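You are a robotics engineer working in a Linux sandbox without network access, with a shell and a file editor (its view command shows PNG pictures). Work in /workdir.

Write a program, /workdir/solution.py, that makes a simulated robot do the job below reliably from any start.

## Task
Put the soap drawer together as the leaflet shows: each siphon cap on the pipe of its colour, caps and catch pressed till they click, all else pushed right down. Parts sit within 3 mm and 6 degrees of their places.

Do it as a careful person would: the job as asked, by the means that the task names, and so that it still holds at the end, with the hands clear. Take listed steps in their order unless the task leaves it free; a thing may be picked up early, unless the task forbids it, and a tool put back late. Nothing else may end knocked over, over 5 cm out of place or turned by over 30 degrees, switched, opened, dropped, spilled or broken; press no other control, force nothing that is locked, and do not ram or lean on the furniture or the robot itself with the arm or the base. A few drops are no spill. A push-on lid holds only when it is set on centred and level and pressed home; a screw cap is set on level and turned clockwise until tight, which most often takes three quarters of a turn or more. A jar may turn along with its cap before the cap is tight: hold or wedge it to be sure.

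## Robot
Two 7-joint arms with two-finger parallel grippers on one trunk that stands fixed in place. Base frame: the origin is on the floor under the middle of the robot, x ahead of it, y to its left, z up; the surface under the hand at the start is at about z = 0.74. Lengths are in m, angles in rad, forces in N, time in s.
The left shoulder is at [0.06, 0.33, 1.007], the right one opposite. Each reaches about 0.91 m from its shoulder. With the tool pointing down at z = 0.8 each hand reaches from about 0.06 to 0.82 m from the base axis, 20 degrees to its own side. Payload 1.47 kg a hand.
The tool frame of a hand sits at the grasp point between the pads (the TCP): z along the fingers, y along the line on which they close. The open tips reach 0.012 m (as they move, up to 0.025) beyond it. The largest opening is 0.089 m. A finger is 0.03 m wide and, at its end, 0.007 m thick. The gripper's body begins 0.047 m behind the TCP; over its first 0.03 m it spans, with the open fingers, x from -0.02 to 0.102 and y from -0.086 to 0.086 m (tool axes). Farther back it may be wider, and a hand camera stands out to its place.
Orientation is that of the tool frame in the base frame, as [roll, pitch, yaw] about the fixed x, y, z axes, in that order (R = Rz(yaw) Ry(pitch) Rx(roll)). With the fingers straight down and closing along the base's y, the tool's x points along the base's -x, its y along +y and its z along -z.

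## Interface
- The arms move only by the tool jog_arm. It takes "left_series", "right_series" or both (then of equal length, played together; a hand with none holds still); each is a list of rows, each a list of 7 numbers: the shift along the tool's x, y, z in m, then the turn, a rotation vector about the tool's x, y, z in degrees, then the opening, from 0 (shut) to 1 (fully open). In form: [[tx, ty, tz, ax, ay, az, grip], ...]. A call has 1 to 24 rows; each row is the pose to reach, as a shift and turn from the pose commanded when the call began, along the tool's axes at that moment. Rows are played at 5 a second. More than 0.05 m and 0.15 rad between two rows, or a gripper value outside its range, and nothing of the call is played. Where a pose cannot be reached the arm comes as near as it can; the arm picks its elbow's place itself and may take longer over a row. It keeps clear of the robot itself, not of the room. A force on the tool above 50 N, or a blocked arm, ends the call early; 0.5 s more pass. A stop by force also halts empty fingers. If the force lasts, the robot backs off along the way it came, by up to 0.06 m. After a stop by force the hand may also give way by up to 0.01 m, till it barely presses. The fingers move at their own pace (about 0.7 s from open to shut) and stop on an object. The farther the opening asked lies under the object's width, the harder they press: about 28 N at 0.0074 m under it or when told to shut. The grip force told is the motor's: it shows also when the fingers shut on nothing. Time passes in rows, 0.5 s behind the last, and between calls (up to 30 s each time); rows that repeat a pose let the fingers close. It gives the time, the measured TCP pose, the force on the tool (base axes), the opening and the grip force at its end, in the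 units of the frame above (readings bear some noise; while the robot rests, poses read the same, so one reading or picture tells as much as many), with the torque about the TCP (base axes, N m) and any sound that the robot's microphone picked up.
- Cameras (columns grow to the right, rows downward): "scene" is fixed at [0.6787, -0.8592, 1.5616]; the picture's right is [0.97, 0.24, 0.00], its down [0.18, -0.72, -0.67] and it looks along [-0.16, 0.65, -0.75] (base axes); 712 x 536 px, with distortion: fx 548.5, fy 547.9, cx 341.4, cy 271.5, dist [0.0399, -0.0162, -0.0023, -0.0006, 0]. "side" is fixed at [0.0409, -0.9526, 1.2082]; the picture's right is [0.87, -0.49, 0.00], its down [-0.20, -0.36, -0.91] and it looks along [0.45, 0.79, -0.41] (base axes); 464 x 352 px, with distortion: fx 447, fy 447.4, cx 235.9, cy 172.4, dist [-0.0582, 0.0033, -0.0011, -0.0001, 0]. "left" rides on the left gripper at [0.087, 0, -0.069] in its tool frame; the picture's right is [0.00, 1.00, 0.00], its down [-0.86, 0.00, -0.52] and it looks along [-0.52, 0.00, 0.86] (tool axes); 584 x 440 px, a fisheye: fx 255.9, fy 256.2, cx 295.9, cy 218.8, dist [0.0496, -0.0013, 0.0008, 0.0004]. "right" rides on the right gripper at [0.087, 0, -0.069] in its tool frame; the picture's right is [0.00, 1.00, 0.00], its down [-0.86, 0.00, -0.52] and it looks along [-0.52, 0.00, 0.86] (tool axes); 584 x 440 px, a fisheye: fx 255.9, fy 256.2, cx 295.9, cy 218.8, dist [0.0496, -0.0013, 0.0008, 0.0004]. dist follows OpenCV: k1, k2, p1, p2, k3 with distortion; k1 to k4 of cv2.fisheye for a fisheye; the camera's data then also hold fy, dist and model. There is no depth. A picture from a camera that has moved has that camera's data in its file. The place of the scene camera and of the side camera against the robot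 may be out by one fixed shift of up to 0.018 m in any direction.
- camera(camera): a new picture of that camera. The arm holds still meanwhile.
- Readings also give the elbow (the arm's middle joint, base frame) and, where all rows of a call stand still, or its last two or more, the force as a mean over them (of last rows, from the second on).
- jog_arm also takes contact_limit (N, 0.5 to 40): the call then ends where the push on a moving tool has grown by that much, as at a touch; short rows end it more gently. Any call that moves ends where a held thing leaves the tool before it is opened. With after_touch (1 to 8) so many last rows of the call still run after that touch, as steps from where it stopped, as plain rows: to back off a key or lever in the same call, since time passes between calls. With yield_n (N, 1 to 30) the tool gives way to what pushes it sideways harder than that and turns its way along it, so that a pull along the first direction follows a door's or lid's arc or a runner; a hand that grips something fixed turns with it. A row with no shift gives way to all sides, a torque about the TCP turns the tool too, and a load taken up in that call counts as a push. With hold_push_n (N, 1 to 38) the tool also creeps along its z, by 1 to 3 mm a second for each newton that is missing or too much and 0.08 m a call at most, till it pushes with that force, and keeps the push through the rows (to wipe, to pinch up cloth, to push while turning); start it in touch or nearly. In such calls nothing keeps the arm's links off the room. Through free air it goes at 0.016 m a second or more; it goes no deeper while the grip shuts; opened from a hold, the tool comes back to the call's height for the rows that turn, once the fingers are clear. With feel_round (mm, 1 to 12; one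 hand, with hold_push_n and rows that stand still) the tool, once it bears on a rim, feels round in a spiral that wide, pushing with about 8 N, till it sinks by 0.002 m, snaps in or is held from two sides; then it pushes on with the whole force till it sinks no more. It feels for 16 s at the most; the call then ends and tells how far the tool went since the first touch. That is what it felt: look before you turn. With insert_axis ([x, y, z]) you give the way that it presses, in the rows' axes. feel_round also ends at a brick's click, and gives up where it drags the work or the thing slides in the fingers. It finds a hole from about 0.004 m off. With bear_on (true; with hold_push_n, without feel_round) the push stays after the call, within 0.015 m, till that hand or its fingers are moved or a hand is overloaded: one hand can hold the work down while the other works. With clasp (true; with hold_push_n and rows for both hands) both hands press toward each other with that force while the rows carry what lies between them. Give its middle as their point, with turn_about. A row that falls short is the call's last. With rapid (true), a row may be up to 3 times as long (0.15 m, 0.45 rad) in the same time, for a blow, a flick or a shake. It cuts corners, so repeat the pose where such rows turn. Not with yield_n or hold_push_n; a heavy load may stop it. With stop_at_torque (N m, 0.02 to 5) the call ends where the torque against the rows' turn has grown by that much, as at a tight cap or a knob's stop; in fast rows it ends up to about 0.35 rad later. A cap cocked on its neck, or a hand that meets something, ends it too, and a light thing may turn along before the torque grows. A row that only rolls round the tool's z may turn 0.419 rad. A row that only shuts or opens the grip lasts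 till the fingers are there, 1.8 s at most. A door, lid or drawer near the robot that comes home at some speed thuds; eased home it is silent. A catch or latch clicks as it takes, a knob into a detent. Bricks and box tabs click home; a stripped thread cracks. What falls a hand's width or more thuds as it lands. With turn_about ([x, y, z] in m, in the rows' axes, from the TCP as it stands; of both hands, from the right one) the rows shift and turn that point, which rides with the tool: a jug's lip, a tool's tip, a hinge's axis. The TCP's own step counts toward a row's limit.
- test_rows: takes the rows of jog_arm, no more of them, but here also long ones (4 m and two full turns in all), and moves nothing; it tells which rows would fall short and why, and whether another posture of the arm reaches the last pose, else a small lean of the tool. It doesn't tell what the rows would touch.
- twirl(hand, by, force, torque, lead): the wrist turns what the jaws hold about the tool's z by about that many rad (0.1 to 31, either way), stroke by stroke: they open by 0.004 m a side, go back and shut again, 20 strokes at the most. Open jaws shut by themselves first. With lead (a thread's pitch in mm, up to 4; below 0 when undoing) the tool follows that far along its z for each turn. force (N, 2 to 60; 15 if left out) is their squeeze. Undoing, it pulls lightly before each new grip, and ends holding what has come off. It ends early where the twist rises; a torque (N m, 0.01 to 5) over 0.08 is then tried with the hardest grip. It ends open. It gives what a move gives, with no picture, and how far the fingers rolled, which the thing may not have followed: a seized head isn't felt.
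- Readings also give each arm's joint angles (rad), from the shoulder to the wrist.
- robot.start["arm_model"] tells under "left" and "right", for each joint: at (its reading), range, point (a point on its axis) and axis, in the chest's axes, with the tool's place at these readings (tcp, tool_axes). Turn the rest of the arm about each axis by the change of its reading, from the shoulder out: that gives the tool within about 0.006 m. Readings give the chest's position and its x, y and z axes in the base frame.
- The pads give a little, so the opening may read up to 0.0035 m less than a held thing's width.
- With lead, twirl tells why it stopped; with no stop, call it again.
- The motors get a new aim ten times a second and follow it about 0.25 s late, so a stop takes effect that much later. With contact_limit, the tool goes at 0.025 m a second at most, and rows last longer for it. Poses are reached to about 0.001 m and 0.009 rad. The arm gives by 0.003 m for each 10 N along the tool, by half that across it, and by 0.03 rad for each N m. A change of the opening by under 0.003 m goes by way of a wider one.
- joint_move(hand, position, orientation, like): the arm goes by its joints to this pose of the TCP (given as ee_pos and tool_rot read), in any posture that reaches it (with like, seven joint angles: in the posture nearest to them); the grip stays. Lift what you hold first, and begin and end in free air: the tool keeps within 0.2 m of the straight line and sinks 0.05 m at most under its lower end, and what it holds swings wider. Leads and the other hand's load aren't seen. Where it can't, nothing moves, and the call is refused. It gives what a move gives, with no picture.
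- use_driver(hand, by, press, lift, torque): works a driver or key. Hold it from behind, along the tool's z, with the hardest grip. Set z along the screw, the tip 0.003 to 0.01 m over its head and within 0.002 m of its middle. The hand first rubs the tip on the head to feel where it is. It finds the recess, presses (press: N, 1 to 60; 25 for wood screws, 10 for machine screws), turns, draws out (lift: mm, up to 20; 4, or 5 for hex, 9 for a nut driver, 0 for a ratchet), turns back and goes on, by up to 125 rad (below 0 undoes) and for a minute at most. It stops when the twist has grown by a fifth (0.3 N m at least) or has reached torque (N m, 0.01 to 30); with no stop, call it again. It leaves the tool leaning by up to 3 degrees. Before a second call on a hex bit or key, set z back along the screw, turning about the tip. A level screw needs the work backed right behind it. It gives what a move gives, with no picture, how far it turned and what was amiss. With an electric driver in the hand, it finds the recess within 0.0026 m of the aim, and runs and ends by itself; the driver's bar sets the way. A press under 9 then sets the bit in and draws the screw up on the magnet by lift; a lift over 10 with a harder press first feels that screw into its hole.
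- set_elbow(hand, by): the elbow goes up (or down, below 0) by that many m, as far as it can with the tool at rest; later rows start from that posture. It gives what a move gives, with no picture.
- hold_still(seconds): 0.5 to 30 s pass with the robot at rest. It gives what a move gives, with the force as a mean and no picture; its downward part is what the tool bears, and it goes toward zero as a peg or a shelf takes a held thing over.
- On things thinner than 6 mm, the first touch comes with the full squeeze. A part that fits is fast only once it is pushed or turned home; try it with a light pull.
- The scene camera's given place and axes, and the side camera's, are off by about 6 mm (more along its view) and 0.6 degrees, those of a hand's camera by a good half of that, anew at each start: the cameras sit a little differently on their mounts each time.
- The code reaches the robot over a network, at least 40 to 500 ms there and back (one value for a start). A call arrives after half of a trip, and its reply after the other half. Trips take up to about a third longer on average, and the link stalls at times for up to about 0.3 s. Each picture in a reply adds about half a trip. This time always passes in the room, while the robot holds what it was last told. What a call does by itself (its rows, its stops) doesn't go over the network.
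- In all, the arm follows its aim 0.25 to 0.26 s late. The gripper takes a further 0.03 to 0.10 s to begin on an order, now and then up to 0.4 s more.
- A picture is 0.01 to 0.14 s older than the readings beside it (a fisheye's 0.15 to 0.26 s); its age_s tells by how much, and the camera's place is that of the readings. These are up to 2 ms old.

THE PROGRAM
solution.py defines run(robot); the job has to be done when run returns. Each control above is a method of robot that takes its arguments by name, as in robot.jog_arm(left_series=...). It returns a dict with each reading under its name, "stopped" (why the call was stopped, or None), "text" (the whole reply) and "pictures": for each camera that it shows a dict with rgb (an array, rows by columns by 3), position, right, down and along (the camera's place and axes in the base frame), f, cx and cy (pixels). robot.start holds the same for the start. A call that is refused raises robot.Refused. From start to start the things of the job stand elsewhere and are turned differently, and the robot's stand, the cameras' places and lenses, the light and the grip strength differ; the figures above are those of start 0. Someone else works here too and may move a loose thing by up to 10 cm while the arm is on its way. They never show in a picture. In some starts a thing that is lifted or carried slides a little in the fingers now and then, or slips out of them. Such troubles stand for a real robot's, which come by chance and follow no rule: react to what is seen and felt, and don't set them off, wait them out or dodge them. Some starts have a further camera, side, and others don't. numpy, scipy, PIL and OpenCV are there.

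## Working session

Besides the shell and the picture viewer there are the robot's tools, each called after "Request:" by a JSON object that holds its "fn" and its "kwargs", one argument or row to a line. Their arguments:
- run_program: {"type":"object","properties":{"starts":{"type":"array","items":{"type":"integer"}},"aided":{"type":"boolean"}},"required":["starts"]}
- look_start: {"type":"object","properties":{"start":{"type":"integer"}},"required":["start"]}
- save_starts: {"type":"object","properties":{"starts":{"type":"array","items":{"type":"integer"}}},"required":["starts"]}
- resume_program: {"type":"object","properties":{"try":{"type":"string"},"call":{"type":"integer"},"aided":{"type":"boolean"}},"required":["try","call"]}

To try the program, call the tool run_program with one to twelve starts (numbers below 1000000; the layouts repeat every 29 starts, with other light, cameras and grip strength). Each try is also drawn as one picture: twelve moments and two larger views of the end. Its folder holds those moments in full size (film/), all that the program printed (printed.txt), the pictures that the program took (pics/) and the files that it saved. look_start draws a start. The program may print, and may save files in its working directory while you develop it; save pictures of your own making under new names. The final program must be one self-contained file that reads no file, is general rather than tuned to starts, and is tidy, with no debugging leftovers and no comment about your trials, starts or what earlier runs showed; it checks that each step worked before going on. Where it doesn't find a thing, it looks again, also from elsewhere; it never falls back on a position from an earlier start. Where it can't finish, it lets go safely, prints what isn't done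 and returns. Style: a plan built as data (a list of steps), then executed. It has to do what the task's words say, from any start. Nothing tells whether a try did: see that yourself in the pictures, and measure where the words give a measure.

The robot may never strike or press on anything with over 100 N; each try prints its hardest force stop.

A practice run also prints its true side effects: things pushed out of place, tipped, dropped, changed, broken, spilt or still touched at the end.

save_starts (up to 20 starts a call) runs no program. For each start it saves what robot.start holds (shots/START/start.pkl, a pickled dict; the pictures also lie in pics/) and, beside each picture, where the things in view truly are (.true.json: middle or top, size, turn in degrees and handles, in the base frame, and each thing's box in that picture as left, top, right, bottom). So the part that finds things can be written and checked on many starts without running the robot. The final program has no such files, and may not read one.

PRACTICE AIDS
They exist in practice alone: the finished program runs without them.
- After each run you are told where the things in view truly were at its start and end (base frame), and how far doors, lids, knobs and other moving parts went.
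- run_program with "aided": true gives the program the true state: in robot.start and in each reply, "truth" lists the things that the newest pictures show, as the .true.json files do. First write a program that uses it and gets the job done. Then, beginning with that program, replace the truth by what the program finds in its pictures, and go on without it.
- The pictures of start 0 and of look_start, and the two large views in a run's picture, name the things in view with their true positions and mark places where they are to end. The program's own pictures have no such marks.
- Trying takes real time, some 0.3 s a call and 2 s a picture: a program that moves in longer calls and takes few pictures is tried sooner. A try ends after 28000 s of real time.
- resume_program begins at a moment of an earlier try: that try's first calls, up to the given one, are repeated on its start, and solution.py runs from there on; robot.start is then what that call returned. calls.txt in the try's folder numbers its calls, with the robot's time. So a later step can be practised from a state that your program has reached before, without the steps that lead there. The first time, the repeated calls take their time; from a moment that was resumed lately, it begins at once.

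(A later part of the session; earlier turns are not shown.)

```bash
cd /workdir && cat src/30_fit* src/40_find*
```

```text
# ---------------------------------------------------------------- fitting forms to pictures

def ramp(value, low, high):
    return np.clip((value - low) / (high - low), 0, 1)


def likeness(colour, rgb):
    """How much each pixel (float, 0 to 1) looks like the named colour, from 0 to 1."""
    hsv = cv2.cvtColor(rgb.reshape(-1, 1, 3), cv2.COLOR_RGB2HSV).reshape(rgb.shape)
    hue, saturation, value = hsv[..., 0], hsv[..., 1], hsv[..., 2]

    def near(middle, width):
        return ramp(width - np.abs((hue - middle + 180) % 360 - 180), -4, 4)

    if colour in HUES:
        middle, width, least = HUES[colour]
        return near(middle, width) * ramp(saturation, least - 0.08, least + 0.08) * ramp(value, 0.03, 0.07)
    bluish = ramp((rgb[..., 2] - rgb[..., 0]) / (value + 0.03), -0.02, 0.08)
    if colour == "table":
        return bluish * near(200, 35) * (1 - ramp(saturation, 0.5, 0.62))
    if colour == "black":
        return (1 - bluish) * (1 - ramp(value, 0.25, 0.75)) * (1 - ramp(saturation * value, 0.1, 0.16))
    return (1 - bluish) * ramp(value, 0.16, 0.3) * (1 - ramp(saturation, 0.42, 0.56))


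def plane_grid(area, height, pitch):
    """Points a pitch apart on a level plane, x by y."""
    x, y = np.meshgrid(*(np.arange(low, high, pitch) for low, high in area), indexing="ij")
    return np.dstack([x, y, np.full_like(x, height)]).astype(np.float32)


def camera_frame(picture):
    axes = np.c_[picture["right"], picture["down"], picture["along"]]
    return pose(picture["position"], Rotation.from_matrix(axes).as_matrix())


class Lens:
    """How a hand camera really sits, as a twist from its given place, how well that is known, and its cast."""

    def __init__(self):
        self.twist, self.cast = np.zeros(6), np.ones(3)
        self.weight = np.diag(1 / np.array([0.0025, 0.0025, 0.005, 0.005, 0.005, 0.005]) ** 2)


class View:
    """One fisheye picture with the place of its camera and whatever of the robot blocks it."""

    def __init__(self, picture, lens, blockers):
        self.rgb = cv2.GaussianBlur(picture["rgb"].astype(np.float32) / 255, (0, 0), 0.6)
        self.given = camera_frame(picture)
        self.focal = float(picture["f"]), float(picture["fy"])
        self.centre = float(picture["cx"]), float(picture["cy"])
        self.bend = [float(k) for k in picture["dist"][3::-1]] + [1.0]
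        self.lens, self.blockers = lens, blockers
        self.balance()
        self.tint = functools.lru_cache(None)(lambda colour: likeness(colour, self.rgb).astype(np.float32))

    def balance(self):
        """Takes out the picture's colour cast, going by the table top."""
        pixels, shown = self.cover(plane_grid(WORK_AREA, TABLE, 0.008))
        colours = self.sample(pixels)[shown]
        blueness = (colours[:, 2] - colours[:, 0]) / (colours.max(1) + 0.05)
        table = (blueness > 0.03) & (blueness < 0.5) & (colours[:, 1] > 0.15) & (colours[:, 1] < 0.7)
        if table.sum() > 300:
            colour = np.median(colours[table], 0)
            self.lens.cast = np.clip(np.log(colour[1] * TABLE_TINT) / np.log(colour), 0.88, 1.12)
        self.rgb = self.rgb ** self.lens.cast.astype(np.float32)

    @property
    def frame(self):
        return self.given @ twist(self.lens.twist)

    def bent(self, angle):
        return functools.reduce(lambda total, k: total * angle * angle + k, self.bend) * angle

    def image_of(self, local):
        x, y, z = np.moveaxis(local, -1, 0)
        side = np.sqrt(x * x + y * y) + 1e-12
        scale = self.bent(np.arctan2(side, z)) / side
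        return np.stack([x * scale * self.focal[0] + self.centre[0], y * scale * self.focal[1] + self.centre[1]], -1)

    def rays(self, pixels):
        flat, angles = (pixels - self.centre) / self.focal, np.linspace(0, 1.5, 150)
        angle = np.interp(np.linalg.norm(flat, axis=1), self.bent(angles), angles)
        return np.c_[unit(flat) * np.sin(angle)[:, None], np.cos(angle)] @ self.frame[:3, :3].T

    def pixels(self, points):
        return self.image_of(carry(inverse(self.frame), points))

    def shows(self, pixels):
        """Which pixels lie in the picture and in the lens's circle."""
        rows, columns = self.rgb.shape[:2]
        right, down = pixels[..., 0] - columns / 2, pixels[..., 1] - rows / 2
        return (np.abs(down) < rows / 2 - 5) & (right * right + down * down < (columns / 2) ** 2)

    def cover(self, grid, *blockers):
        """The pixels that show a fine grid, and which of its points are in the picture and not hidden."""
        coarse = grid[2::4, 2::4]
        hidden = Boxes.joined([self.blockers, *blockers]).hide(self.frame[:3, 3], coarse.reshape(-1, 3))
        hidden = cv2.resize(hidden.reshape(coarse.shape[:2]).astype(np.float32), grid.shape[1::-1])
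        pixels = self.image_of(cv2.transform(grid, inverse(self.frame)[:3]))
        return pixels, self.shows(pixels) & (hidden < 0.4)

    def sample(self, pixels, image=None):
        pixels = pixels.astype(np.float32)
        return cv2.remap(self.rgb if image is None else image, pixels[..., 0], pixels[..., 1],
                         cv2.INTER_LINEAR, borderMode=cv2.BORDER_REPLICATE)


@dataclass
class Edges:
    """Edge points of a form and where a picture shows them."""
    view: View
    points: np.ndarray
    normals: np.ndarray
    found: np.ndarray
    trust: np.ndarray
    length: np.ndarray
    outline: np.ndarray
    index: np.ndarray


def find_edges(view, shape, frame, blockers, reach):
    """Looks up to `reach` pixels across each edge in sight for the step in colour that belongs to it."""
    eye = view.frame[:3, 3]
    index, outline = shape.edges_from(carry(inverse(frame), eye))
    points = carry(frame, shape.points[index])
    here = view.pixels(points)
    keep = view.shows(here) & ~Boxes.joined([view.blockers, blockers]).hide(eye, points)
    index, outline, points, here = index[keep], outline[keep], points[keep], here[keep]
    if len(index) < 3:
        return None
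    along = view.pixels(points + 1e-4 * shape.tangents[index] @ frame[:3, :3].T) - here
    length = np.linalg.norm(along, axis=1) * 1e4 * np.linalg.norm(points - eye, axis=1) / view.focal[0]
    along = unit(along)
    normals = along[:, ::-1] * [1, -1]
    outward = view.pixels(points + 1e-4 * shape.outward[index] @ frame[:3, :3].T) - here
    normals *= np.where((normals * outward).sum(1) < 0, -1, 1)[:, None]
    steps = np.arange(-np.ceil(2 * reach) - 5, np.ceil(2 * reach) + 6) / 2
    line = here[:, None] + steps[:, None] * normals[:, None]
    strips = [view.sample(line + side * along[:, None]) for side in (-1.0, 0.0, 1.0)]
    profile = sum(strips) / 3
    change = np.linalg.norm(profile[:, 2:] - profile[:, :-2], axis=2)[:, 2:-2]
    own = np.zeros(profile.shape[:2])
    for colour in set(shape.colours[index]):
        rows = shape.colours[index] == colour
        own[rows] = likeness(colour, profile[rows])
    inner = maximum_filter1d(own, 4, origin=1)[:, :-6]
    outer = minimum_filter1d(own, 4, origin=-2)[:, 6:]
    level = profile.max(2)
    strength = np.minimum(change / (0.25 + (level[:, :-6] + level[:, 6:]) / 2), 0.5)
    crosswise = np.linalg.norm(strips[0] - strips[2], axis=2)[:, 3:-3] / 2
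    fitting = np.where(outline[:, None], inner * (1 - 0.75 * outer), 0.25 * inner * outer)
    merit = np.sqrt(strength) * fitting * ramp(change - crosswise, 0, 0.02) * ramp(strength, 0.012, 0.04)
    peak = (change[:, 1:-1] >= change[:, :-2]) & (change[:, 1:-1] > change[:, 2:])
    offsets = steps[4:-4]
    best = (merit[:, 1:-1] * peak * np.exp(-(offsets / reach) ** 2)).argmax(1)
    rows = np.arange(len(best))
    light = profile[rows[:, None], best[:, None] + np.arange(9)] ** 2.2
    rise = light[:, -1] - light[:, 0]
    passed = ((light - light[:, :1]) * rise[:, None]).sum(2) / ((rise * rise).sum(1)[:, None] + 1e-9)
    offset = offsets[best] + np.clip(2.25 - passed.clip(0, 1).sum(1) / 2, -1, 1)
    trust = np.minimum(merit[rows, best + 1] * peak[rows, best] / 0.4, 1)
    return Edges(view, shape.points[index], normals, here + offset[:, None] * normals, trust,
                 ramp(length, 0.15, 0.5), outline, index)


def misfit(edges, frame):
    """The edges' errors in pixels, and their slopes by a twist of the thing and of the camera."""
    view = edges.view
    to_camera = inverse(view.frame) @ frame
    local = carry(to_camera, edges.points)
    here = view.image_of(local)
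    slope = np.stack([((view.image_of(local + 1e-5 * axis) - here) * edges.normals).sum(1)
                      for axis in np.eye(3)], 1) / 1e-5
    own = slope @ to_camera[:3, :3]
    return (((here - edges.found) * edges.normals).sum(1),
            np.c_[own, np.cross(edges.points, own)], -np.c_[slope, np.cross(local, slope)])


@dataclass
class Fit:
    """A form being fitted. `weight` ties its frame to `prior`, as a twist in its own axes."""
    shape: Shape
    frame: np.ndarray
    weight: np.ndarray
    blockers: Boxes
    prior: np.ndarray = None
    score: float = 0.0


NEAR, FAR, WIDE = (3, 2, 1.5), (8, 5, 3, 2, 1.5), (14, 10, 7, 5, 3, 2, 1.5)


def leeway(frame, axes, shift, swing):
    """The weight for a frame that may shift along and swing about the given axes by so much."""
    own = frame[:3, :3].T @ axes
    weight = np.zeros((6, 6))
    weight[:3, :3] = own @ np.diag(1 / np.square(shift)) @ own.T
    weight[3:, 3:] = own @ np.diag(1 / np.square(swing)) @ own.T
    return weight


def doubt_of_side(fit, views):
    """How much it counts against a fit that the pictures do not show the form's mark on its side."""
    mark, middle, votes = fit.shape.mark, fit.shape.middle, 0.0
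    if mark is None:
        return 0.0
    marked, dark = np.array(mark.dark + mark.plain) / 1000, np.arange(len(mark.dark + mark.plain)) < len(mark.dark)
    opposite = marked - 2 * np.outer((marked - middle) @ mark.facing, mark.facing)
    for view in views:
        eye = view.frame[:3, 3]
        front = unit(carry(inverse(fit.frame), eye) - middle) @ mark.facing
        points = carry(fit.frame, marked if front > 0 else opposite)
        pixels = view.pixels(points)
        shown = view.shows(pixels) & ~Boxes.joined([view.blockers, fit.blockers]).hide(eye, points)
        if abs(front) > 0.3 and shown[dark].any() and shown[~dark].any():
            light = view.sample(pixels[None])[0].mean(1)
            plain = ramp(np.median(light[shown & dark]) / (light[shown & ~dark].mean() + 0.01), 0.7, 0.9)
            votes += np.sign(front) * (2 * plain - 1)
    return mark.weight * np.clip(votes, 0, 1)


def doubt_of_cover(fit, views):
    """How much it counts against a fit that the pictures show bare table where it has a white thing."""
    filling, bare = fit.shape.filling, [np.zeros(1)]
    points = carry(fit.frame, filling[np.random.default_rng(0).integers(len(filling), size=120)])
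    for view in views if fit.shape.colour == "white" else ():
        pixels = view.pixels(points)
        shown = view.shows(pixels) & ~Boxes.joined([view.blockers, fit.blockers]).hide(view.frame[:3, 3], points)
        bare.append(view.sample(pixels[None], view.tint("table"))[0][shown])
    return 0.5 * ramp(np.concatenate(bare).mean(), 0.06, 0.25)


def adjust(fits, views, reaches, calibrate=False):
    """Moves the forms, and if asked the cameras, till the forms' edges lie on those in the pictures."""
    lenses = list(dict.fromkeys(view.lens for view in views)) if calibrate else []
    former = [lens.twist.copy() for lens in lenses]
    spans = [np.arange(6 * k, 6 * k + 6) for k in range(len(fits) + len(lenses))]
    for fit in fits:
        fit.prior = fit.frame.copy() if fit.prior is None else fit.prior
    for reach in reaches:
        sets = [(k, edges) for k, fit in enumerate(fits) for view in views
                if (edges := find_edges(view, fit.shape, fit.frame, fit.blockers, reach))]
        for width in (reach / 2, reach / 3, reach / 4):
            weight, pull = np.zeros((6 * len(spans),) * 2), np.zeros(6 * len(spans))
            priors = [(fit.weight, twist_of(inverse(fit.prior) @ fit.frame)) for fit in fits]
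            priors += [(lens.weight, lens.twist - old) for lens, old in zip(lenses, former)]
            for span, (tie, off) in zip(spans, priors):
                weight[np.ix_(span, span)] += tie
                pull[span] += tie @ off
            for k, edges in sets:
                error, slopes, camera = misfit(edges, fits[k].frame)
                span = spans[k]
                if calibrate:
                    slopes = np.c_[slopes, camera]
                    span = np.r_[span, spans[len(fits) + lenses.index(edges.view.lens)]]
                share = edges.trust * edges.length / (1 + (error / width) ** 2) ** 2
                weight[np.ix_(span, span)] += slopes.T @ (slopes * share[:, None])
                pull[span] += slopes.T @ (error * share)
            step = -np.linalg.solve(weight, pull)
            for fit, span in zip(fits, spans):
                fit.frame = fit.frame @ twist(step[span])
            for lens, span in zip(lenses, spans[len(fits):]):
                lens.twist = lens.twist + step[span]
    spread = np.linalg.inv(weight)
    for lens, span in zip(lenses, spans[len(fits):]):
        lens.weight = np.linalg.inv(spread[np.ix_(span, span)])
    for k, fit in enumerate(fits):
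        hits, count = 0.0, 8.0
        for edges in (edges for j, edges in sets if j == k):
            worth = np.where(edges.outline, 1.0, 0.3) * edges.length
            hits += worth @ (ramp(edges.trust, 0.07, 0.3) * np.exp(-(misfit(edges, fit.frame)[0] / 0.9) ** 2))
            count += worth.sum()
        fit.score = hits / count * (1 - doubt_of_side(fit, views)) * (1 - doubt_of_cover(fit, views))
    return sets


def best_fit(start, frames, views, reaches=(NEAR, FAR, WIDE)):
    """The best fit from any of the frames; the first frame and the nearest reach are given the benefit."""
    def worth(k, rank):
        fit = start(frames[k])
        adjust([fit], views, reaches[rank])
        return fit.score - 0.03 * bool(k) - 0.01 * rank, fit

    return max(itertools.starmap(worth, np.ndindex(len(frames), len(reaches))), key=lambda pair: pair[0])[1]

# ---------------------------------------------------------------- finding things

BEARINGS = np.arange(16, dtype=np.float32) * np.pi / 8
COMPASS = np.c_[np.cos(BEARINGS), np.sin(BEARINGS)]


def edge_maps(views, colour, grid, blockers):
    """For each outward bearing, how clearly the views show an edge of that colour at the grid's points."""
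    total = np.zeros((len(BEARINGS), *grid.shape[:2]), np.float32)
    seen, sum_up = np.full(grid.shape[:2], 0.4, np.float32), np.ones((1, 3))
    for view in views:
        pixels, shown = view.cover(grid, blockers)
        seen += shown
        rgb, own = view.sample(pixels), view.sample(pixels, view.tint(colour))
        by_x, by_y = cv2.Sobel(rgb, -1, 0, 1), cv2.Sobel(rgb, -1, 1, 0)
        xx, yy, xy = (cv2.transform(product, sum_up) for product in (by_x * by_x, by_y * by_y, by_x * by_y))
        strength = ramp(np.sqrt(xx + yy) / (1 + 1.4 * cv2.transform(rgb, sum_up)), 0.03, 0.15)
        at = np.nonzero(shown & (strength > 0.05) & (cv2.dilate(own, None) > 0.1))
        bearing = np.arctan2(2 * xy[at], xx[at] - yy[at]) / 2
        across = 1.2 * np.array([np.cos(bearing), np.sin(bearing)])
        ahead, behind = (map_coordinates(own, at + side * across, order=1) for side in (1, -1))
        facing = np.cos(bearing - BEARINGS[:, None])
        merit = np.where(facing > 0, behind * (1 - 0.5 * ahead), ahead * (1 - 0.5 * behind))
        total[:, at[0], at[1]] += strength[at] * merit * np.exp(8 * (facing * facing - 1))
    return np.stack([cv2.GaussianBlur(layer, (0, 0), 0.7) for layer in total / seen])


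def level_outline(shape, frame, count=90):
    """Points on the level edges that outline a form from above, and their outward bearings."""
    middle = carry(frame, shape.middle)
    eyes = [middle + 0.3 * Z + 0.2 * turn(k * np.pi / 3 * Z) @ X for k in range(6)]
    index = np.concatenate([seen[outline] for seen, outline in
                            (shape.edges_from(carry(inverse(frame), eye)) for eye in eyes)])
    index = np.sort(index[np.abs(shape.tangents[index] @ frame[2, :3]) < 0.3])
    index = index[np.linspace(0, len(index) - 1, min(count, len(index))).astype(int)]
    across = np.cross(shape.tangents[index] @ frame[:3, :3].T, Z)
    across *= np.sign((across * (shape.outward[index] @ frame[:3, :3].T)).sum(1))[:, None]
    return carry(frame, shape.points[index]), np.arctan2(across[:, 1], across[:, 0])


def rests_of(kind, slender=2.2):
    """A thing upright, and the other ways in which it may rest: no higher than `slender` times its least width."""
    frames, ups = [], []
    for rotation in (turn(np.pi / 2 * axis) for axis in (0 * Y, Y, -Y, X, -X, 2 * Y)):
        corners = kind.shape.corners @ rotation.T
        size = np.ptp(corners, axis=0)
        if not frames or size[2] < slender * size[:2].min() and all(rotation[2] @ up < 0.9 for up in ups):
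            ups += [same[2, :3] for same in kind.alike(pose(rotation=rotation))]
            frames.append(pose(np.r_[-(rotation @ kind.shape.middle)[:2], TABLE - corners[:, 2].min()], rotation))
    return frames


def sweep(kind, rests, views, spots, blockers, count):
    """The likeliest frames of a thing that rests in one of these ways with its middle near one of the spots."""
    shape, pitch, maps, found = kind.shape, 0.003, {}, []
    rim = int(np.linalg.norm(shape.corners - shape.middle, axis=1).max() / pitch) + 2
    low, high = spots.min(0)[:2], spots.max(0)[:2]
    grid = plane_grid(np.c_[low - rim * pitch, high + (rim + 1) * pitch], TABLE, pitch)
    rows, columns = np.array(grid.shape[:2]) - 2 * rim
    allowed = np.zeros((rows, columns), np.uint8)
    allowed[tuple(((spots[:, :2] - low) / pitch).astype(int).T)] = 1
    allowed = cv2.dilate(allowed, None)
    for rest in rests:
        points, bearings = level_outline(shape, rest)
        heights = np.rint((points[:, 2] - TABLE) / 0.006).astype(int)
        for height in set(heights) - set(maps):
            maps[height] = edge_maps(views, shape.colour, grid + np.float32(0.006 * height * Z), blockers)
        radius = np.linalg.norm(points[:, :2], axis=1).max()
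        headings = np.arange(0, 2 * np.pi / (kind.fold if rest[2, 2] > 0.9 else 1), min(0.3, 2 * pitch / radius))
        merits = np.zeros((len(headings), rows, columns), np.float32)
        sides = np.rint(bearings * 2 / np.pi + 0.01).astype(int) % 4
        for merit, heading in zip(merits, headings):
            cells = rim + np.rint((points @ turn(heading * Z).T)[:, :2] / pitch).astype(int)
            layers = np.rint((bearings + heading) * 8 / np.pi).astype(int) % 16
            sums = np.zeros((4, rows, columns), np.float32)
            for side, height, layer, (row, column) in zip(sides, heights, layers, cells):
                sums[side] += maps[height][layer, row:row + rows, column:column + columns]
            merit += allowed * np.sqrt(sums).sum(0) ** 2 / len(points)
        near, peaks = max(4, int(0.25 * radius / pitch)), []
        for _ in range(4 * count):
            k, row, column = np.unravel_index(merits.argmax(), merits.shape)
            frame = standing(*grid[row + rim, column + rim, :2], 0, headings[k]) @ rest
            if merits[k, row, column] > 0.03 and shape.boxes.at(frame).clearance(blockers, 0.0) > -0.009:
                peaks.append((merits[k, row, column], frame))
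            alike = np.abs(wrapped(headings - headings[k])) < 0.5
            merits[alike, max(0, row - near):row + near + 1, max(0, column - near):column + near + 1] = 0
        found += peaks[:count]
    return [frame for merit, frame in found if merit > 0.4 * max(merit for merit, _ in found)]


def clouds(colour, views, spots, blockers):
    """The largest clouds of points over the spots at which the views agree on a colour."""
    grid = plane_grid(np.c_[spots.min(0) - 0.03, spots.max(0) + 0.03][:2], TABLE, 0.004)
    layers = np.array([grid + np.float32(height * Z) for height in np.arange(0.002, 0.08, 0.005)])
    hits, seen = np.zeros((2, *layers.shape[:3]), np.float32)
    for view, k in itertools.product(views, range(len(layers))):
        pixels, shown = view.cover(layers[k], blockers)
        hits[k] += shown * view.sample(pixels, view.tint(colour))
        seen[k] += shown
    labels, _ = label(hits > np.maximum(1.3, 0.6 * seen), np.ones((3, 3, 3)))
    sizes = np.bincount(labels.ravel())[1:]
    return [layers[labels == k + 1] for k in np.argsort(-sizes)[:2] if sizes[k] > max(10, 0.1 * sizes.max())]


def touching_planes(shape, view, cloud):
    """Planes through the camera (outward normal, offset) all round the patch of colour that shows a cloud."""
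    eye, size = view.frame[:3, 3], np.linalg.norm(np.ptp(shape.corners, axis=0))
    patches, _ = label(view.tint(shape.colour) > 0.5)
    own = map_coordinates(patches, view.pixels(cloud).T[::-1], order=0)
    rays = view.rays(np.argwhere(np.isin(patches, own[own > 0]))[:, ::-1])
    sight = cloud.mean(0) - eye
    spots = rays * np.linalg.norm(sight)
    rays = rays[(np.linalg.norm(spots - sight, axis=1) < 0.65 * size) & ~view.blockers.grown(0.002).hide(eye, eye + spots)]
    if len(rays) < 20:
        return np.zeros((0, 4))
    axes = turn(swing_between(Z, unit(sight)))
    local = rays @ axes
    normals = unit(np.c_[COMPASS, -(local[:, :2] / local[:, 2:] @ COMPASS.T).max(0)]) @ axes.T
    return np.c_[normals, normals @ eye]


def tumbles(kind, views, cloud, count=8):
    """The likeliest frames, turned any way, in which a thing fills the patches of colour that show a cloud."""
    shape, chance = kind.shape, np.random.default_rng(0)
    planes = np.concatenate([touching_planes(shape, view, cloud) for view in views])
    if len(planes) <= len(BEARINGS):
        return []
    normals, offsets = np.r_[planes[:, :3], [-Z]], np.r_[planes[:, 3], -TABLE]
    corners = (shape.corners - shape.middle).astype(np.float32)

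    def rated(rotations):
        wanted = offsets - ((normals @ rotations).astype(np.float32) @ corners.T).max(2)
        weight = np.ones_like(wanted)
        for _ in range(5):
            weighted = normals.T * weight[:, None]
            middles = np.linalg.solve(weighted @ normals, weighted @ wanted[..., None])[..., 0]
            beyond = (middles @ normals.T - wanted) / 0.002
            beyond[:, -1] = 3 * beyond[:, -1].clip(0)
            share = np.where(beyond[:, :-1] > 0, 0.4, 1.0)
            weight = np.c_[share / (1 + beyond[:, :-1] ** 2), 9 * (beyond[:, -1] > 0)]
        return (share * np.log1p(beyond[:, :-1] ** 2)).sum(1) + beyond[:, -1] ** 2, middles

    rotations, frames = Rotation.from_quat(chance.normal(size=(3000, 4))).as_matrix(), []
    costs, _ = rated(rotations)
    for _ in range(count):
        first = best = rotations[costs.argmin()]
        for spread in (0.15, 0.1, 0.06, 0.03):
            near = best @ Rotation.from_rotvec(np.r_[[0 * Z], spread * chance.normal(size=(40, 3))]).as_matrix()
            near_costs, middles = rated(near)
            best, middle = near[near_costs.argmin()], middles[near_costs.argmin()]
        frames.append(pose(middle - best @ shape.middle, best))
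        for same in kind.alike(pose(rotation=first)) + kind.alike(pose(rotation=best)):
            costs[(rotations * same[:3, :3]).sum((1, 2)) > 1 + 2 * np.cos(0.6)] = np.inf
    return frames


def best_views(views, point, count):
    """The nearest views that show the point."""
    def rank(view):
        shown = view.shows(view.pixels(point)) and not view.blockers.hide(view.frame[:3, 3], point[None])[0]
        return np.linalg.norm(view.frame[:3, 3] - point) + (not shown)
    return sorted(views, key=rank)[:count]


def stands_firmly(kind, frame):
    return kind.stands and frame[2, 2] > 0.995 and abs(frame[2, 3] - TABLE) < 0.002


def settled(kind, frame, blockers):
    """A fit that starts from the frame; a thing that does not stand firmly is free to lean."""
    firm = stands_firmly(kind, frame)
    if firm:
        frame = standing(*frame[:2, 3], TABLE, np.arctan2(frame[1, 0], frame[0, 0]))
    rise, lean = (0.0002, 0.001) if firm else (0.003, 0.06)
    return Fit(kind.shape, frame, leeway(frame, np.eye(3), (0.02, 0.02, rise), (lean, lean, 0.5)), blockers)


def right_way_round(kind, fit, views):
    """The fit or, where the pictures favour that, one of its half turns; all are judged at the very same place."""
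    about = pose(kind.shape.middle * Z)
    turns = [np.eye(4)] + [about @ pose(rotation=turn(np.pi * axis)) @ inverse(about) for axis in kind.half_turns]
    rivals = [Fit(kind.shape, fit.frame @ half, 1e12 * np.eye(6), fit.blockers) for half in turns]
    for rival in rivals:
        adjust([rival], views, NEAR[-1:])
    best = max(rivals, key=lambda rival: rival.score + 0.015 * (rival is rivals[0]))
    return fit if best is rivals[0] else best


def doubt_of_rest(shape, frame, blockers):
    """How much it counts against a frame that the thing would be sunk in others, topple or be not upright."""
    corners, free = carry(frame, shape.corners), shape.boxes.at(frame).clearance(blockers)
    feet = (corners - carry(frame, shape.filling.mean(0)))[corners[:, 2] < TABLE + 0.005, :2]
    topples = free > 0.004 and (not len(feet) or (feet @ COMPASS.T).max(0).min() < -0.003)
    sunk = max(-free, TABLE + 0.003 - corners[:, 2].min())
    return max(0.5 * ramp(sunk, 0.005, 0.009), 0.3 * topples, 0.08 * (frame[2, 2] < 0.9))


def identify(kind, rests, views, floors, blockers, tumbled):
    """The best fit of a thing that rests on one of the floors, each a set of level spots, or has tumbled; or None."""
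    shape = kind.shape

    def fitted(frame):
        near, fit = best_views(views, carry(frame, shape.middle), 4), settled(kind, frame, blockers)
        adjust([fit], near, (6, 4, 2.5, 1.5))
        fit = right_way_round(kind, fit, near)
        astray = np.linalg.norm((np.concatenate(floors) - carry(fit.frame, shape.middle))[:, :2], axis=1).min()
        fit.score *= 1 - max(doubt_of_rest(shape, fit.frame, blockers), 0.5 * ramp(astray, 0.004, 0.008))
        return fit

    fits = [fitted(frame) for spots in floors if len(spots) and rests for frame in sweep(
        kind, [shifted(rest, Z * (spots[0, 2] - TABLE)) for rest in rests], views, spots, blockers, 3)]
    for cloud in clouds(shape.colour, views, np.concatenate(floors), blockers) if tumbled else ():
        fits += map(fitted, tumbles(kind, best_views(views, cloud.mean(0), 4), cloud))
    size = np.ptp(shape.corners, axis=0)
    if fits and size.max() > 2.5 * np.median(size):
        best, lengthwise = max(fits, key=lambda fit: fit.score).frame, np.eye(3)[size.argmax()]
        fits += [fitted(best @ pose(0.015 * k * lengthwise)) for k in range(-4, 5)]
    return max(fits, key=lambda fit: fit.score, default=None)


def opened(mask, size):
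    return cv2.morphologyEx(mask, cv2.MORPH_OPEN, np.ones((size, size), np.uint8))


class Ground:
    """The table top on a grid of 5 mm: how far it extends, and what stands along its back."""

    def __init__(self, views):
        self.grid = plane_grid(WORK_AREA, TABLE, 0.005)
        covers = [view.cover(self.grid) for view in views]
        votes = sum(shown * (view.sample(pixels, view.tint("table")) - 0.3)
                    for view, (pixels, shown) in zip(views, covers))
        bare = (votes > 0.2).astype(np.uint8)
        _, labels, stats, _ = cv2.connectedComponentsWithStats(opened(bare, 5))
        largest = (labels == 1 + stats[1:, cv2.CC_STAT_AREA].argmax()).astype(np.uint8)
        corners = cv2.boxPoints(cv2.minAreaRect(cv2.findNonZero(largest)))
        top = cv2.fillConvexPoly(np.zeros_like(largest), np.rint(corners).astype(np.int32), 1)
        _, labels = cv2.connectedComponents(opened(top * (1 - bare) * (self.grid[..., 0] > 0.72), 8))
        behind = np.cumsum(np.isin(labels, labels[top.any(1)][-10:]) & (labels > 0), 0) > 0
        self.inland = cv2.distanceTransform(top * ~behind, cv2.DIST_L2, 5) * 0.005
        (_, back), (first, _) = WORK_AREA
        strips = [(first + 0.005 * k, 0.005 * behind[:, k:k + 6].sum(0).max()) for k in range(0, len(behind[0]), 6)]
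        self.back_row = Boxes.spanning([[(back - max(depth, 0.06), back + 0.2), (y - 0.005, y + 0.03),
                                         (TABLE - 0.01, TABLE + 0.27)] for y, depth in strips])

    def margin(self, points):
        """How far the points lie from the table's edges and from its back row."""
        cells = np.rint((points[..., :2] - self.grid[0, 0, :2]) / 0.005).astype(int)
        return self.inland[tuple(np.moveaxis(cells.clip(0, np.array(self.inland.shape) - 1), -1, 0))]

    def floors(self, at, point, within):
        """Spots near a point where a thing may lie: on the table, on the rack and in the shell."""
        spots = self.grid[self.inland > 0.012]
        spots = spots[np.linalg.norm((spots - point)[:, :2], axis=1) < within]
        floors = []
        for kind, half, level in ((RACK, (0.085, 0.125), 0.008), (SHELL, (0.075, 0.102), 0.004)):
            if kind in at:
                over = (np.abs(carry(inverse(at[kind]), spots)[:, :2]) < half).all(1)
                floors.append(spots[over] + level * Z)
                spots = spots[~over]
        return [spots] + floors
```

```bash
cd /workdir && cat src/50_arm* src/60_cell*
```

```text
# ---------------------------------------------------------------- the arms

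SHUT, IDLE_OPENING, FULL_OPENING = 0.0012, 0.012, 0.089
DOWN = np.diag([-1.0, 1.0, -1.0])


def tip_reach(opening):
    """How far the finger tips stand beyond the TCP; they swing forward as they shut."""
    return np.sqrt(0.055 ** 2 - (opening / 2 - 0.009) ** 2) - 0.03


@functools.lru_cache(None)
def hand_boxes(opening):
    """The gripper, its camera and the wrist in the tool's frame."""
    tip, side = tip_reach(opening) * 1000, opening * 500
    spans = [[span(18), span(40), (-47, tip - 42)], [(-26, 36), span(53), (-150, -45)],
             [(-62, -26), span(35), (-118, -72)], [(36, 116), span(24), (-102, -54)],
             [span(44), span(44), (-290, -150)]]
    for s in (-1, 1):
        spans += [[span(15), (s * side, s * (side + 7)), (tip - 42, tip)],
                  [span(10), (s * side, s * (side + 13.5)), (tip - 45, tip - 7)],
                  [span(17), (s * (side + 2), s * (side + 26)), (tip - 55, tip - 36)],
                  [span(17), (s * (side + 2), s * (side + 50)), (-85, tip - 55)]]
    return Boxes.spanning(np.array(spans) / 1000)


class Chain:
    """An arm's kinematics, for many postures at once."""

    def __init__(self, start, side):
        model = start["arm_model"][side]
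        chest = pose(start["chest position"], np.transpose(start["chest axes"]))
        self.zero, self.range = np.array(model["at"]), np.array(model["range"])
        self.points, self.axes = carry(chest, model["point"]), unit(np.array(model["axis"]) @ chest[:3, :3].T)
        self.tool = chest @ pose(model["tcp"], Rotation.from_matrix(np.transpose(model["tool_axes"])).as_matrix())
        self.shoulder = self.points[0]
        self.limits = self.range + [0.15, -0.15]
        self.limits[3, 0] = 0.72

    def forward(self, joints):
        """The tool frames, and each joint's point and axis."""
        frames, points, axes = np.tile(np.eye(4), (len(joints), 1, 1)), [], []
        for point, axis, angle in zip(self.points, self.axes, (joints - self.zero).T):
            points.append(frames[:, :3, :3] @ point + frames[:, :3, 3])
            axes.append(frames[:, :3, :3] @ axis)
            step = np.tile(np.eye(4), (len(joints), 1, 1))
            step[:, :3, :3] = Rotation.from_rotvec(angle[:, None] * axis).as_matrix()
            step[:, :3, 3] = point - step[:, :3, :3] @ point
            frames = frames @ step
        return frames @ self.tool, np.stack(points, 1), np.stack(axes, 1)

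    def slack(self, frames):
        """How much farther than these tool frames the arm could comfortably stretch."""
        wrist = frames[..., :3, 3] - 0.247 * frames[..., :3, 2] - self.shoulder
        along = (wrist * frames[..., :3, 2]).sum(-1)
        aside = np.sqrt(np.maximum((wrist ** 2).sum(-1) - along ** 2, 0))
        return 0.632 - np.hypot(along, aside - 0.076)

    def solve(self, frames):
        """Elbow-up postures for the tool frames, and which of them are well within the joints' ranges."""
        frames = np.asarray(frames).reshape(-1, 4, 4)
        if not len(frames):
            return np.zeros((0, 7)), np.zeros(0, bool)
        wrist = frames[:, :3, 3] - 0.247 * frames[:, :3, 2] - self.shoulder
        rest = np.tile([0.0, 0.2, 0.0, 1.4, 0.0, 1.2, 0.0], (len(frames), 1))
        ahead = self.forward(rest[:1])[1][0, 5] - self.shoulder
        bearing = np.arctan2(wrist[:, 1], wrist[:, 0]) - np.arctan2(ahead[1], ahead[0])
        rest[:, 0] = np.sign(self.axes[0, 2]) * wrapped(bearing)
        joints = rest.copy()
        for k in range(22):
            reached, points, axes = self.forward(joints)
            swing = turn_of(frames[:, :3, :3] @ reached[:, :3, :3].transpose(0, 2, 1))
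            if k == 0:
                joints[:, 6] = (swing * axes[:, 6]).sum(1)
                continue
            error = np.c_[frames[:, :3, 3] - reached[:, :3, 3], 0.3 * swing]
            slopes = np.concatenate([np.cross(axes, reached[:, None, :3, 3] - points), 0.3 * axes], 2)
            normal = slopes.transpose(0, 2, 1) @ slopes + 1e-4 * np.eye(6)
            step = (slopes @ np.linalg.solve(normal, error[..., None]))[..., 0]
            joints += step * np.minimum(1, 0.4 / (np.abs(step).max(1, keepdims=True) + 1e-9))
            joints[:, :6] = joints[:, :6].clip(*self.limits[:6].T)
        joints[:, 6] = wrapped(joints[:, 6])
        return joints, (np.linalg.norm(error, axis=1) < 0.002) & (np.abs(joints[:, 6]) < 2.85)

    def links(self, joints):
        """Boxes round the upper arm, the forearm and the wrist."""
        frames, points, _ = self.forward(np.array([joints], float))
        line = [*points[0, [1, 3, 5]], carry(frames[0], -0.2 * Z)]
        middles, axes, halves = [], [], []
        for start, end in zip(line, line[1:]):
            along = unit(end - start)
            aside = unit(np.cross(along, Z + 0.01 * X))
            middles.append((start + end) / 2)
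            axes.append(np.c_[along, aside, np.cross(along, aside)])
            halves.append([np.linalg.norm(end - start) / 2 + 0.04, 0.05, 0.05])
        return Boxes(np.array(middles), np.array(axes), np.array(halves))


def glide(start, end, stride=0.045, spin=None):
    """Frames a row apart on a straight line; the tool's z swings the short way while it rolls by `spin`."""
    swing = swing_between(start[:3, 2], end[:3, 2])
    if spin is None:
        spin = roll_between(start, end)
    way = end[:3, 3] - start[:3, 3]
    count = int(np.ceil(max(np.linalg.norm(way) / stride, np.hypot(np.linalg.norm(swing), spin) / 0.14, 1e-6)))
    return [pose(start[:3, 3] + share * way, turn(share * swing) @ start[:3, :3] @ turn(share * spin * Z))
            for share in np.arange(1, count + 1) / count]


class Hand:
    """One arm with its gripper and camera: its newest readings and its plain moves."""

    def __init__(self, robot, side, order):
        self.robot, self.side, self.order = robot, side, order
        self.chain, self.lens = Chain(robot.start, side), Lens()
        self.outward = Y if side == "left" else -Y
        self.read(robot.start)
        self.asked = self.opening
        self.camera = inverse(self.frame) @ camera_frame(robot.start["pictures"][side])
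        self.load, self.clicked = None, False

    def read(self, reply):
        side = self.side
        self.frame = pose(reply[f"{side}_ee_pos"], Rotation.from_euler("xyz", reply[f"{side}_tool_rot"]).as_matrix())
        self.force, self.joints = np.array(reply[f"{side}_force"]), np.array(reply[f"{side}_joint angles"])
        self.opening = float(np.clip(reply[f"{side}_opening"], 0, FULL_OPENING))

    def boxes(self):
        return hand_boxes(round(self.opening, 3)).at(self.frame)

    def body(self):
        return Boxes.joined([self.boxes(), self.chain.links(self.joints)])

    def held(self):
        return self.frame @ inverse(self.load.grasp.frame)

    def rows(self, base, frames):
        moves = [twist_of(inverse(base) @ frame) for frame in frames]
        for before, move in zip(moves, moves[1:]):
            other_way = move[3:] - 2 * np.pi * unit(move[3:])
            move[3:] = min(move[3:], other_way, key=lambda spin: np.linalg.norm(spin - before[3:]))
        return {f"{self.side}_series": [[*move[:3].tolist(), *np.degrees(move[3:]).tolist(),
                                         min(1.0, self.asked / FULL_OPENING)] for move in moves]}

    def play(self, frames, **options):
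        """Leads the tool through the frames; false where the robot stopped it early."""
        base, calls = self.frame, -(-len(frames) // 24)
        for chunk in np.array_split(np.array(frames), calls):
            reply = self.order("jog_arm", **self.rows(base, chunk), **options)
            self.clicked |= any(sound in str(reply.get("heard")) for sound in ("snap", "click"))
            if reply["stopped"]:
                return False
            base = chunk[-1]
        return True

    def rest(self, rows=1):
        return self.play([self.frame] * rows)

    def follow(self, frames):
        """Plays a path and waits for the arm; true if it has come to the path's end."""
        if not self.play(frames + frames[-1:]):
            return False
        for _ in range(4):
            before = self.frame
            if gap(before, frames[-1])[0] < 0.005 or not self.rest() or gap(before, self.frame)[0] < 0.0005:
                break
        distance, angle = gap(self.frame, frames[-1])
        return distance < 0.012 and angle < 0.06

    def trim(self, target, within=0.0004, lever=0.05):
        """Works off what the arm's play leaves between the tool and a frame close by."""
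        for attempt in range(6):
            distance, angle = gap(self.frame, target)
            if max(distance, angle * lever) < within * (1 + 0.25 * attempt):
                break
            self.play(glide(self.frame, between(self.frame, target, 1.0 if distance > 0.0015 else 0.7)))

    def feel(self, target, limit, stride=0.004):
        """Goes straight and slowly to the target; false if it met a push of `limit` on the way."""
        return self.play(glide(self.frame, target, stride), contact_limit=limit)

    def push(self, force, rows=6, **options):
        """Bears straight down with that force."""
        self.play([self.frame] * rows, hold_push_n=force, insert_axis=(-self.frame[2, :3]).tolist(), **options)

    def set_opening(self, opening):
        self.asked = float(np.clip(opening, 0, FULL_OPENING))
        self.rest(2)

    def reaches_along(self, frames):
        """Whether the robot itself expects to follow these frames from its present posture."""
        picks = np.unique(np.linspace(0, len(frames) - 1, min(len(frames), 24)).round().astype(int))
        reply = self.robot.test_rows(**self.rows(self.frame, [frames[k] for k in picks]))
        return f"{self.side} hand would fall short" not in reply

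# ---------------------------------------------------------------- the cell: what is where, and how to get about

SAFE_HEIGHT = TABLE + 0.078


class Trouble(Exception):
    """Something did not go as meant; the step goes on from what is then seen."""


class NoWay(Trouble):
    """A hand cannot get to where it was sent."""


@dataclass(eq=False)
class Grasp:
    """The tool's frame in a thing's own, the width between the pads, and how poor a hold that is."""
    frame: np.ndarray
    width: float
    cost: float = 0.0


@dataclass
class Load:
    """What a hand holds and how; a doubtful load is set down, to be taken afresh."""
    kind: Kind
    grasp: Grasp
    doubtful: bool = False


class Cell:
    """The two hands and all that is known of the table."""

    def __init__(self, robot):
        self.robot = robot
        self.hands = [Hand(robot, side, self.order) for side in ("left", "right")]
        self.at, self.fitted, self.ground = {}, [], None

    def order(self, control, **arguments):
        """Works one of the robot's controls and takes down the readings; a slip ends what was going on."""
        reply = getattr(self.robot, control)(**arguments)
        for hand in self.hands:
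            hand.read(reply)
        for hand in self.hands:
            if hand.load and (hand.opening < SHUT or f"({hand.side} hand): the held thing left" in str(reply["stopped"])):
                raise Trouble(f"the {self.release(hand, fallen=True).name} slipped out of the fingers")
        return reply

    def release(self, hand, fallen=False):
        """Takes down that a hand holds its load no longer: that stays where it is, or has fallen straight down."""
        kind, frame, hand.load = hand.load.kind, hand.held(), None
        if fallen and not self.holder(kind):
            frame = shifted(frame, Z * (TABLE + 0.004 - carry(frame, kind.shape.corners)[:, 2].min()))
        self.note(kind, frame)
        return kind

    def other(self, hand):
        return self.hands[hand is self.hands[0]]

    def holder(self, kind):
        return next((hand for hand in self.hands if hand.load and hand.load.kind is kind), None)

    def where(self, kind):
        return self.holder(kind).held() if self.holder(kind) else self.at[kind]

    def note(self, kind, frame):
        """Takes down where a thing is; what is in the shell goes along with it."""
        if hand := self.holder(kind):
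            hand.load.grasp = Grasp(inverse(frame) @ hand.frame, hand.load.grasp.width)
        for part in self.contents() if kind is SHELL and kind in self.at else ():
            self.at[part] = frame @ inverse(self.at[SHELL]) @ self.at[part]
        self.at[kind] = frame

    def contents(self):
        """The parts that are fitted to the shell or lie in it."""
        inside = [kind for kind, frame in self.at.items() if kind is not SHELL and (
            np.abs(carry(inverse(self.at[SHELL]) @ frame, kind.shape.middle)[:2]) < (0.078, 0.118)).all()]
        return list(dict.fromkeys(self.fitted + inside))

    def things(self, *without):
        """Boxes round all that is not in a hand."""
        return Boxes.joined([kind.shape.boxes.at(frame) for kind, frame in self.at.items()
                             if kind not in without and not self.holder(kind)]
                            + ([self.ground.back_row] if self.ground else []))

    def screens(self, kind):
        """Boxes round all that may hide the thing from a camera."""
        return Boxes.joined([self.things(kind)] + [hand.load.kind.shape.boxes.at(hand.held()) for hand in self.hands
                                                   if hand.load and hand.load.kind is not kind])


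def room(boxes, obstacles, far=0.03):
    """The least gap between the boxes and the table or the obstacles."""
    above = boxes.lowest() - TABLE
    return above if above < 0 else min(above, boxes.clearance(obstacles, far))


def outfit(hand):
    """The hand and what it holds, in the tool's frame."""
    boxes = [hand_boxes(round(opening, 3)) for opening in {hand.opening, hand.opening if hand.load else hand.asked}]
    return Boxes.joined(boxes + ([hand.load.kind.shape.boxes.at(inverse(hand.load.grasp.frame))] if hand.load else []))


def whole_arm(hand):
    return Boxes.joined([outfit(hand).at(hand.frame), hand.chain.links(hand.joints)])


def backed(tool, distance):
    return tool @ pose(-distance * Z)


def effort(hand, frame, joints):
    """Roughly the seconds it takes to get to a frame."""
    swing = np.linalg.norm(swing_between(hand.frame[:3, 2], frame[:3, 2]))
    return max(gap(hand.frame, frame)[0] / 0.2, np.hypot(swing, joints[6] - hand.joints[6]) / 0.7)


def raised(hand, frame, height):
    """The frame lifted to at least that height, and drawn in where the arm would not reach it."""
    lifted = shifted(frame, Z * max(0.0, height - frame[2, 3]))
    short = min(0.0, hand.chain.slack(frame)) - hand.chain.slack(lifted)
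    return shifted(lifted, unit((hand.chain.shoulder - frame[:3, 3]) * [1, 1, 0]) * 1.2 * max(0.0, short))


def route(hand, target, height, spin):
    """Up to a height, across and down again, with a pause at each corner."""
    up, over = raised(hand, hand.frame, height), raised(hand, target, height)
    rise = glide(hand.frame, up) + [up] if gap(hand.frame, up)[0] > 0.001 else []
    fall = [over] + glide(over, target) if gap(over, target)[0] > 0.001 else []
    return rise + glide(up, over, spin=spin) + fall


def clear_paths(hand, target, obstacles):
    """Paths to the target that keep clear of the obstacles and cross the table at a safe height."""
    chain, moving = hand.chain, outfit(hand)
    ends = [(frame, room(moving.at(frame), obstacles), moving.at(frame).lowest()) for frame in (hand.frame, target)]

    def clear(frame):
        boxes, wide, low = moving.at(frame), 0.02, SAFE_HEIGHT
        for end, gap_there, lowest in ends:
            wide = min(wide, min(gap_there, 0.8 * gap_there) - 0.002 + 0.15 * gap(frame, end)[0])
            low = min(low, lowest - 0.004 + np.linalg.norm((frame - end)[:2, 3]) + 0.1 * gap(frame, end)[1])
        return boxes.lowest() >= low and room(boxes, obstacles) >= wide

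    joints, roll = chain.solve(target)[0][0], roll_between(hand.frame, target)
    wanted = (np.sign(chain.axes[6] @ chain.tool[:3, 2]) * (joints[6] - hand.joints[6])
              + (joints[0] - hand.joints[0]) * chain.axes[0] @ target[:3, 2])
    heights = TABLE + np.arange(0.1, 0.42, 0.03)
    heights = [0.0, *heights[heights > min(hand.frame[2, 3], target[2, 3]) + 0.01]]
    for spin in sorted((roll, roll - np.copysign(2 * np.pi, roll)), key=lambda spin: abs(spin - wanted)):
        paths = (route(hand, target, height, spin) for height in heights)
        yield from itertools.islice((path for path in paths if all(map(clear, path))), 0, 5, 2)


def travel(cell, hand, target, aside=True):
    """Takes a hand to a frame through free air; with `aside` the other hand makes way if need be."""
    other = cell.other(hand)
    there = Boxes.joined([outfit(hand).at(target), hand.chain.links(hand.chain.solve(target)[0][0])])
    if aside and there.clearance(whole_arm(other), 0.05) < 0.04:
        park(cell, other)
    for attempt in range(3):
        obstacles = Boxes.joined([cell.things(), whole_arm(other).grown(0.005)])
        path = next(filter(hand.reaches_along, clear_paths(hand, target, obstacles)), None)
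        if path and hand.follow(path):
            return
        if aside and attempt == 0 and not is_parked(other):
            park(cell, other)
        elif attempt < 2:
            unwind(cell, hand, target)
    raise NoWay(f"the {hand.side} hand found no way")


def unwind(cell, hand, target):
    """Brings an arm into a fresh posture, high above its own side of the table."""
    hand.follow(glide(hand.frame, raised(hand, hand.frame, TABLE + 0.3)))
    frame = pose(hand.chain.shoulder * [0, 1, 0] + [0.45, 0, TABLE + 0.3], target[:3, :3])
    with contextlib.suppress(cell.robot.Refused):
        cell.order("joint_move", hand=hand.side, position=frame[:3, 3].tolist(),
                   orientation=Rotation.from_matrix(frame[:3, :3]).as_euler("xyz").tolist(),
                   like=hand.chain.solve(frame)[0][0].tolist())


def parking_spot(hand):
    return hand.outward * 0.46 + [0.38, 0, TABLE + 0.25]


def is_parked(hand):
    return np.linalg.norm(hand.frame[:3, 3] - parking_spot(hand)) < 0.03


def park(cell, hand):
    """Takes a hand out to its own side, clear of the work."""
    if not is_parked(hand):
        frames = [pose(parking_spot(hand), turn(heading * Z) @ DOWN) for heading in np.arange(12) * np.pi / 6]
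        choices = [(effort(hand, frame, joints) + 0.5 * abs(joints[6]), k) for k, (frame, joints, fine)
                   in enumerate(zip(frames, *hand.chain.solve(frames))) if fine]
        travel(cell, hand, frames[min(choices)[1]], aside=False)
```

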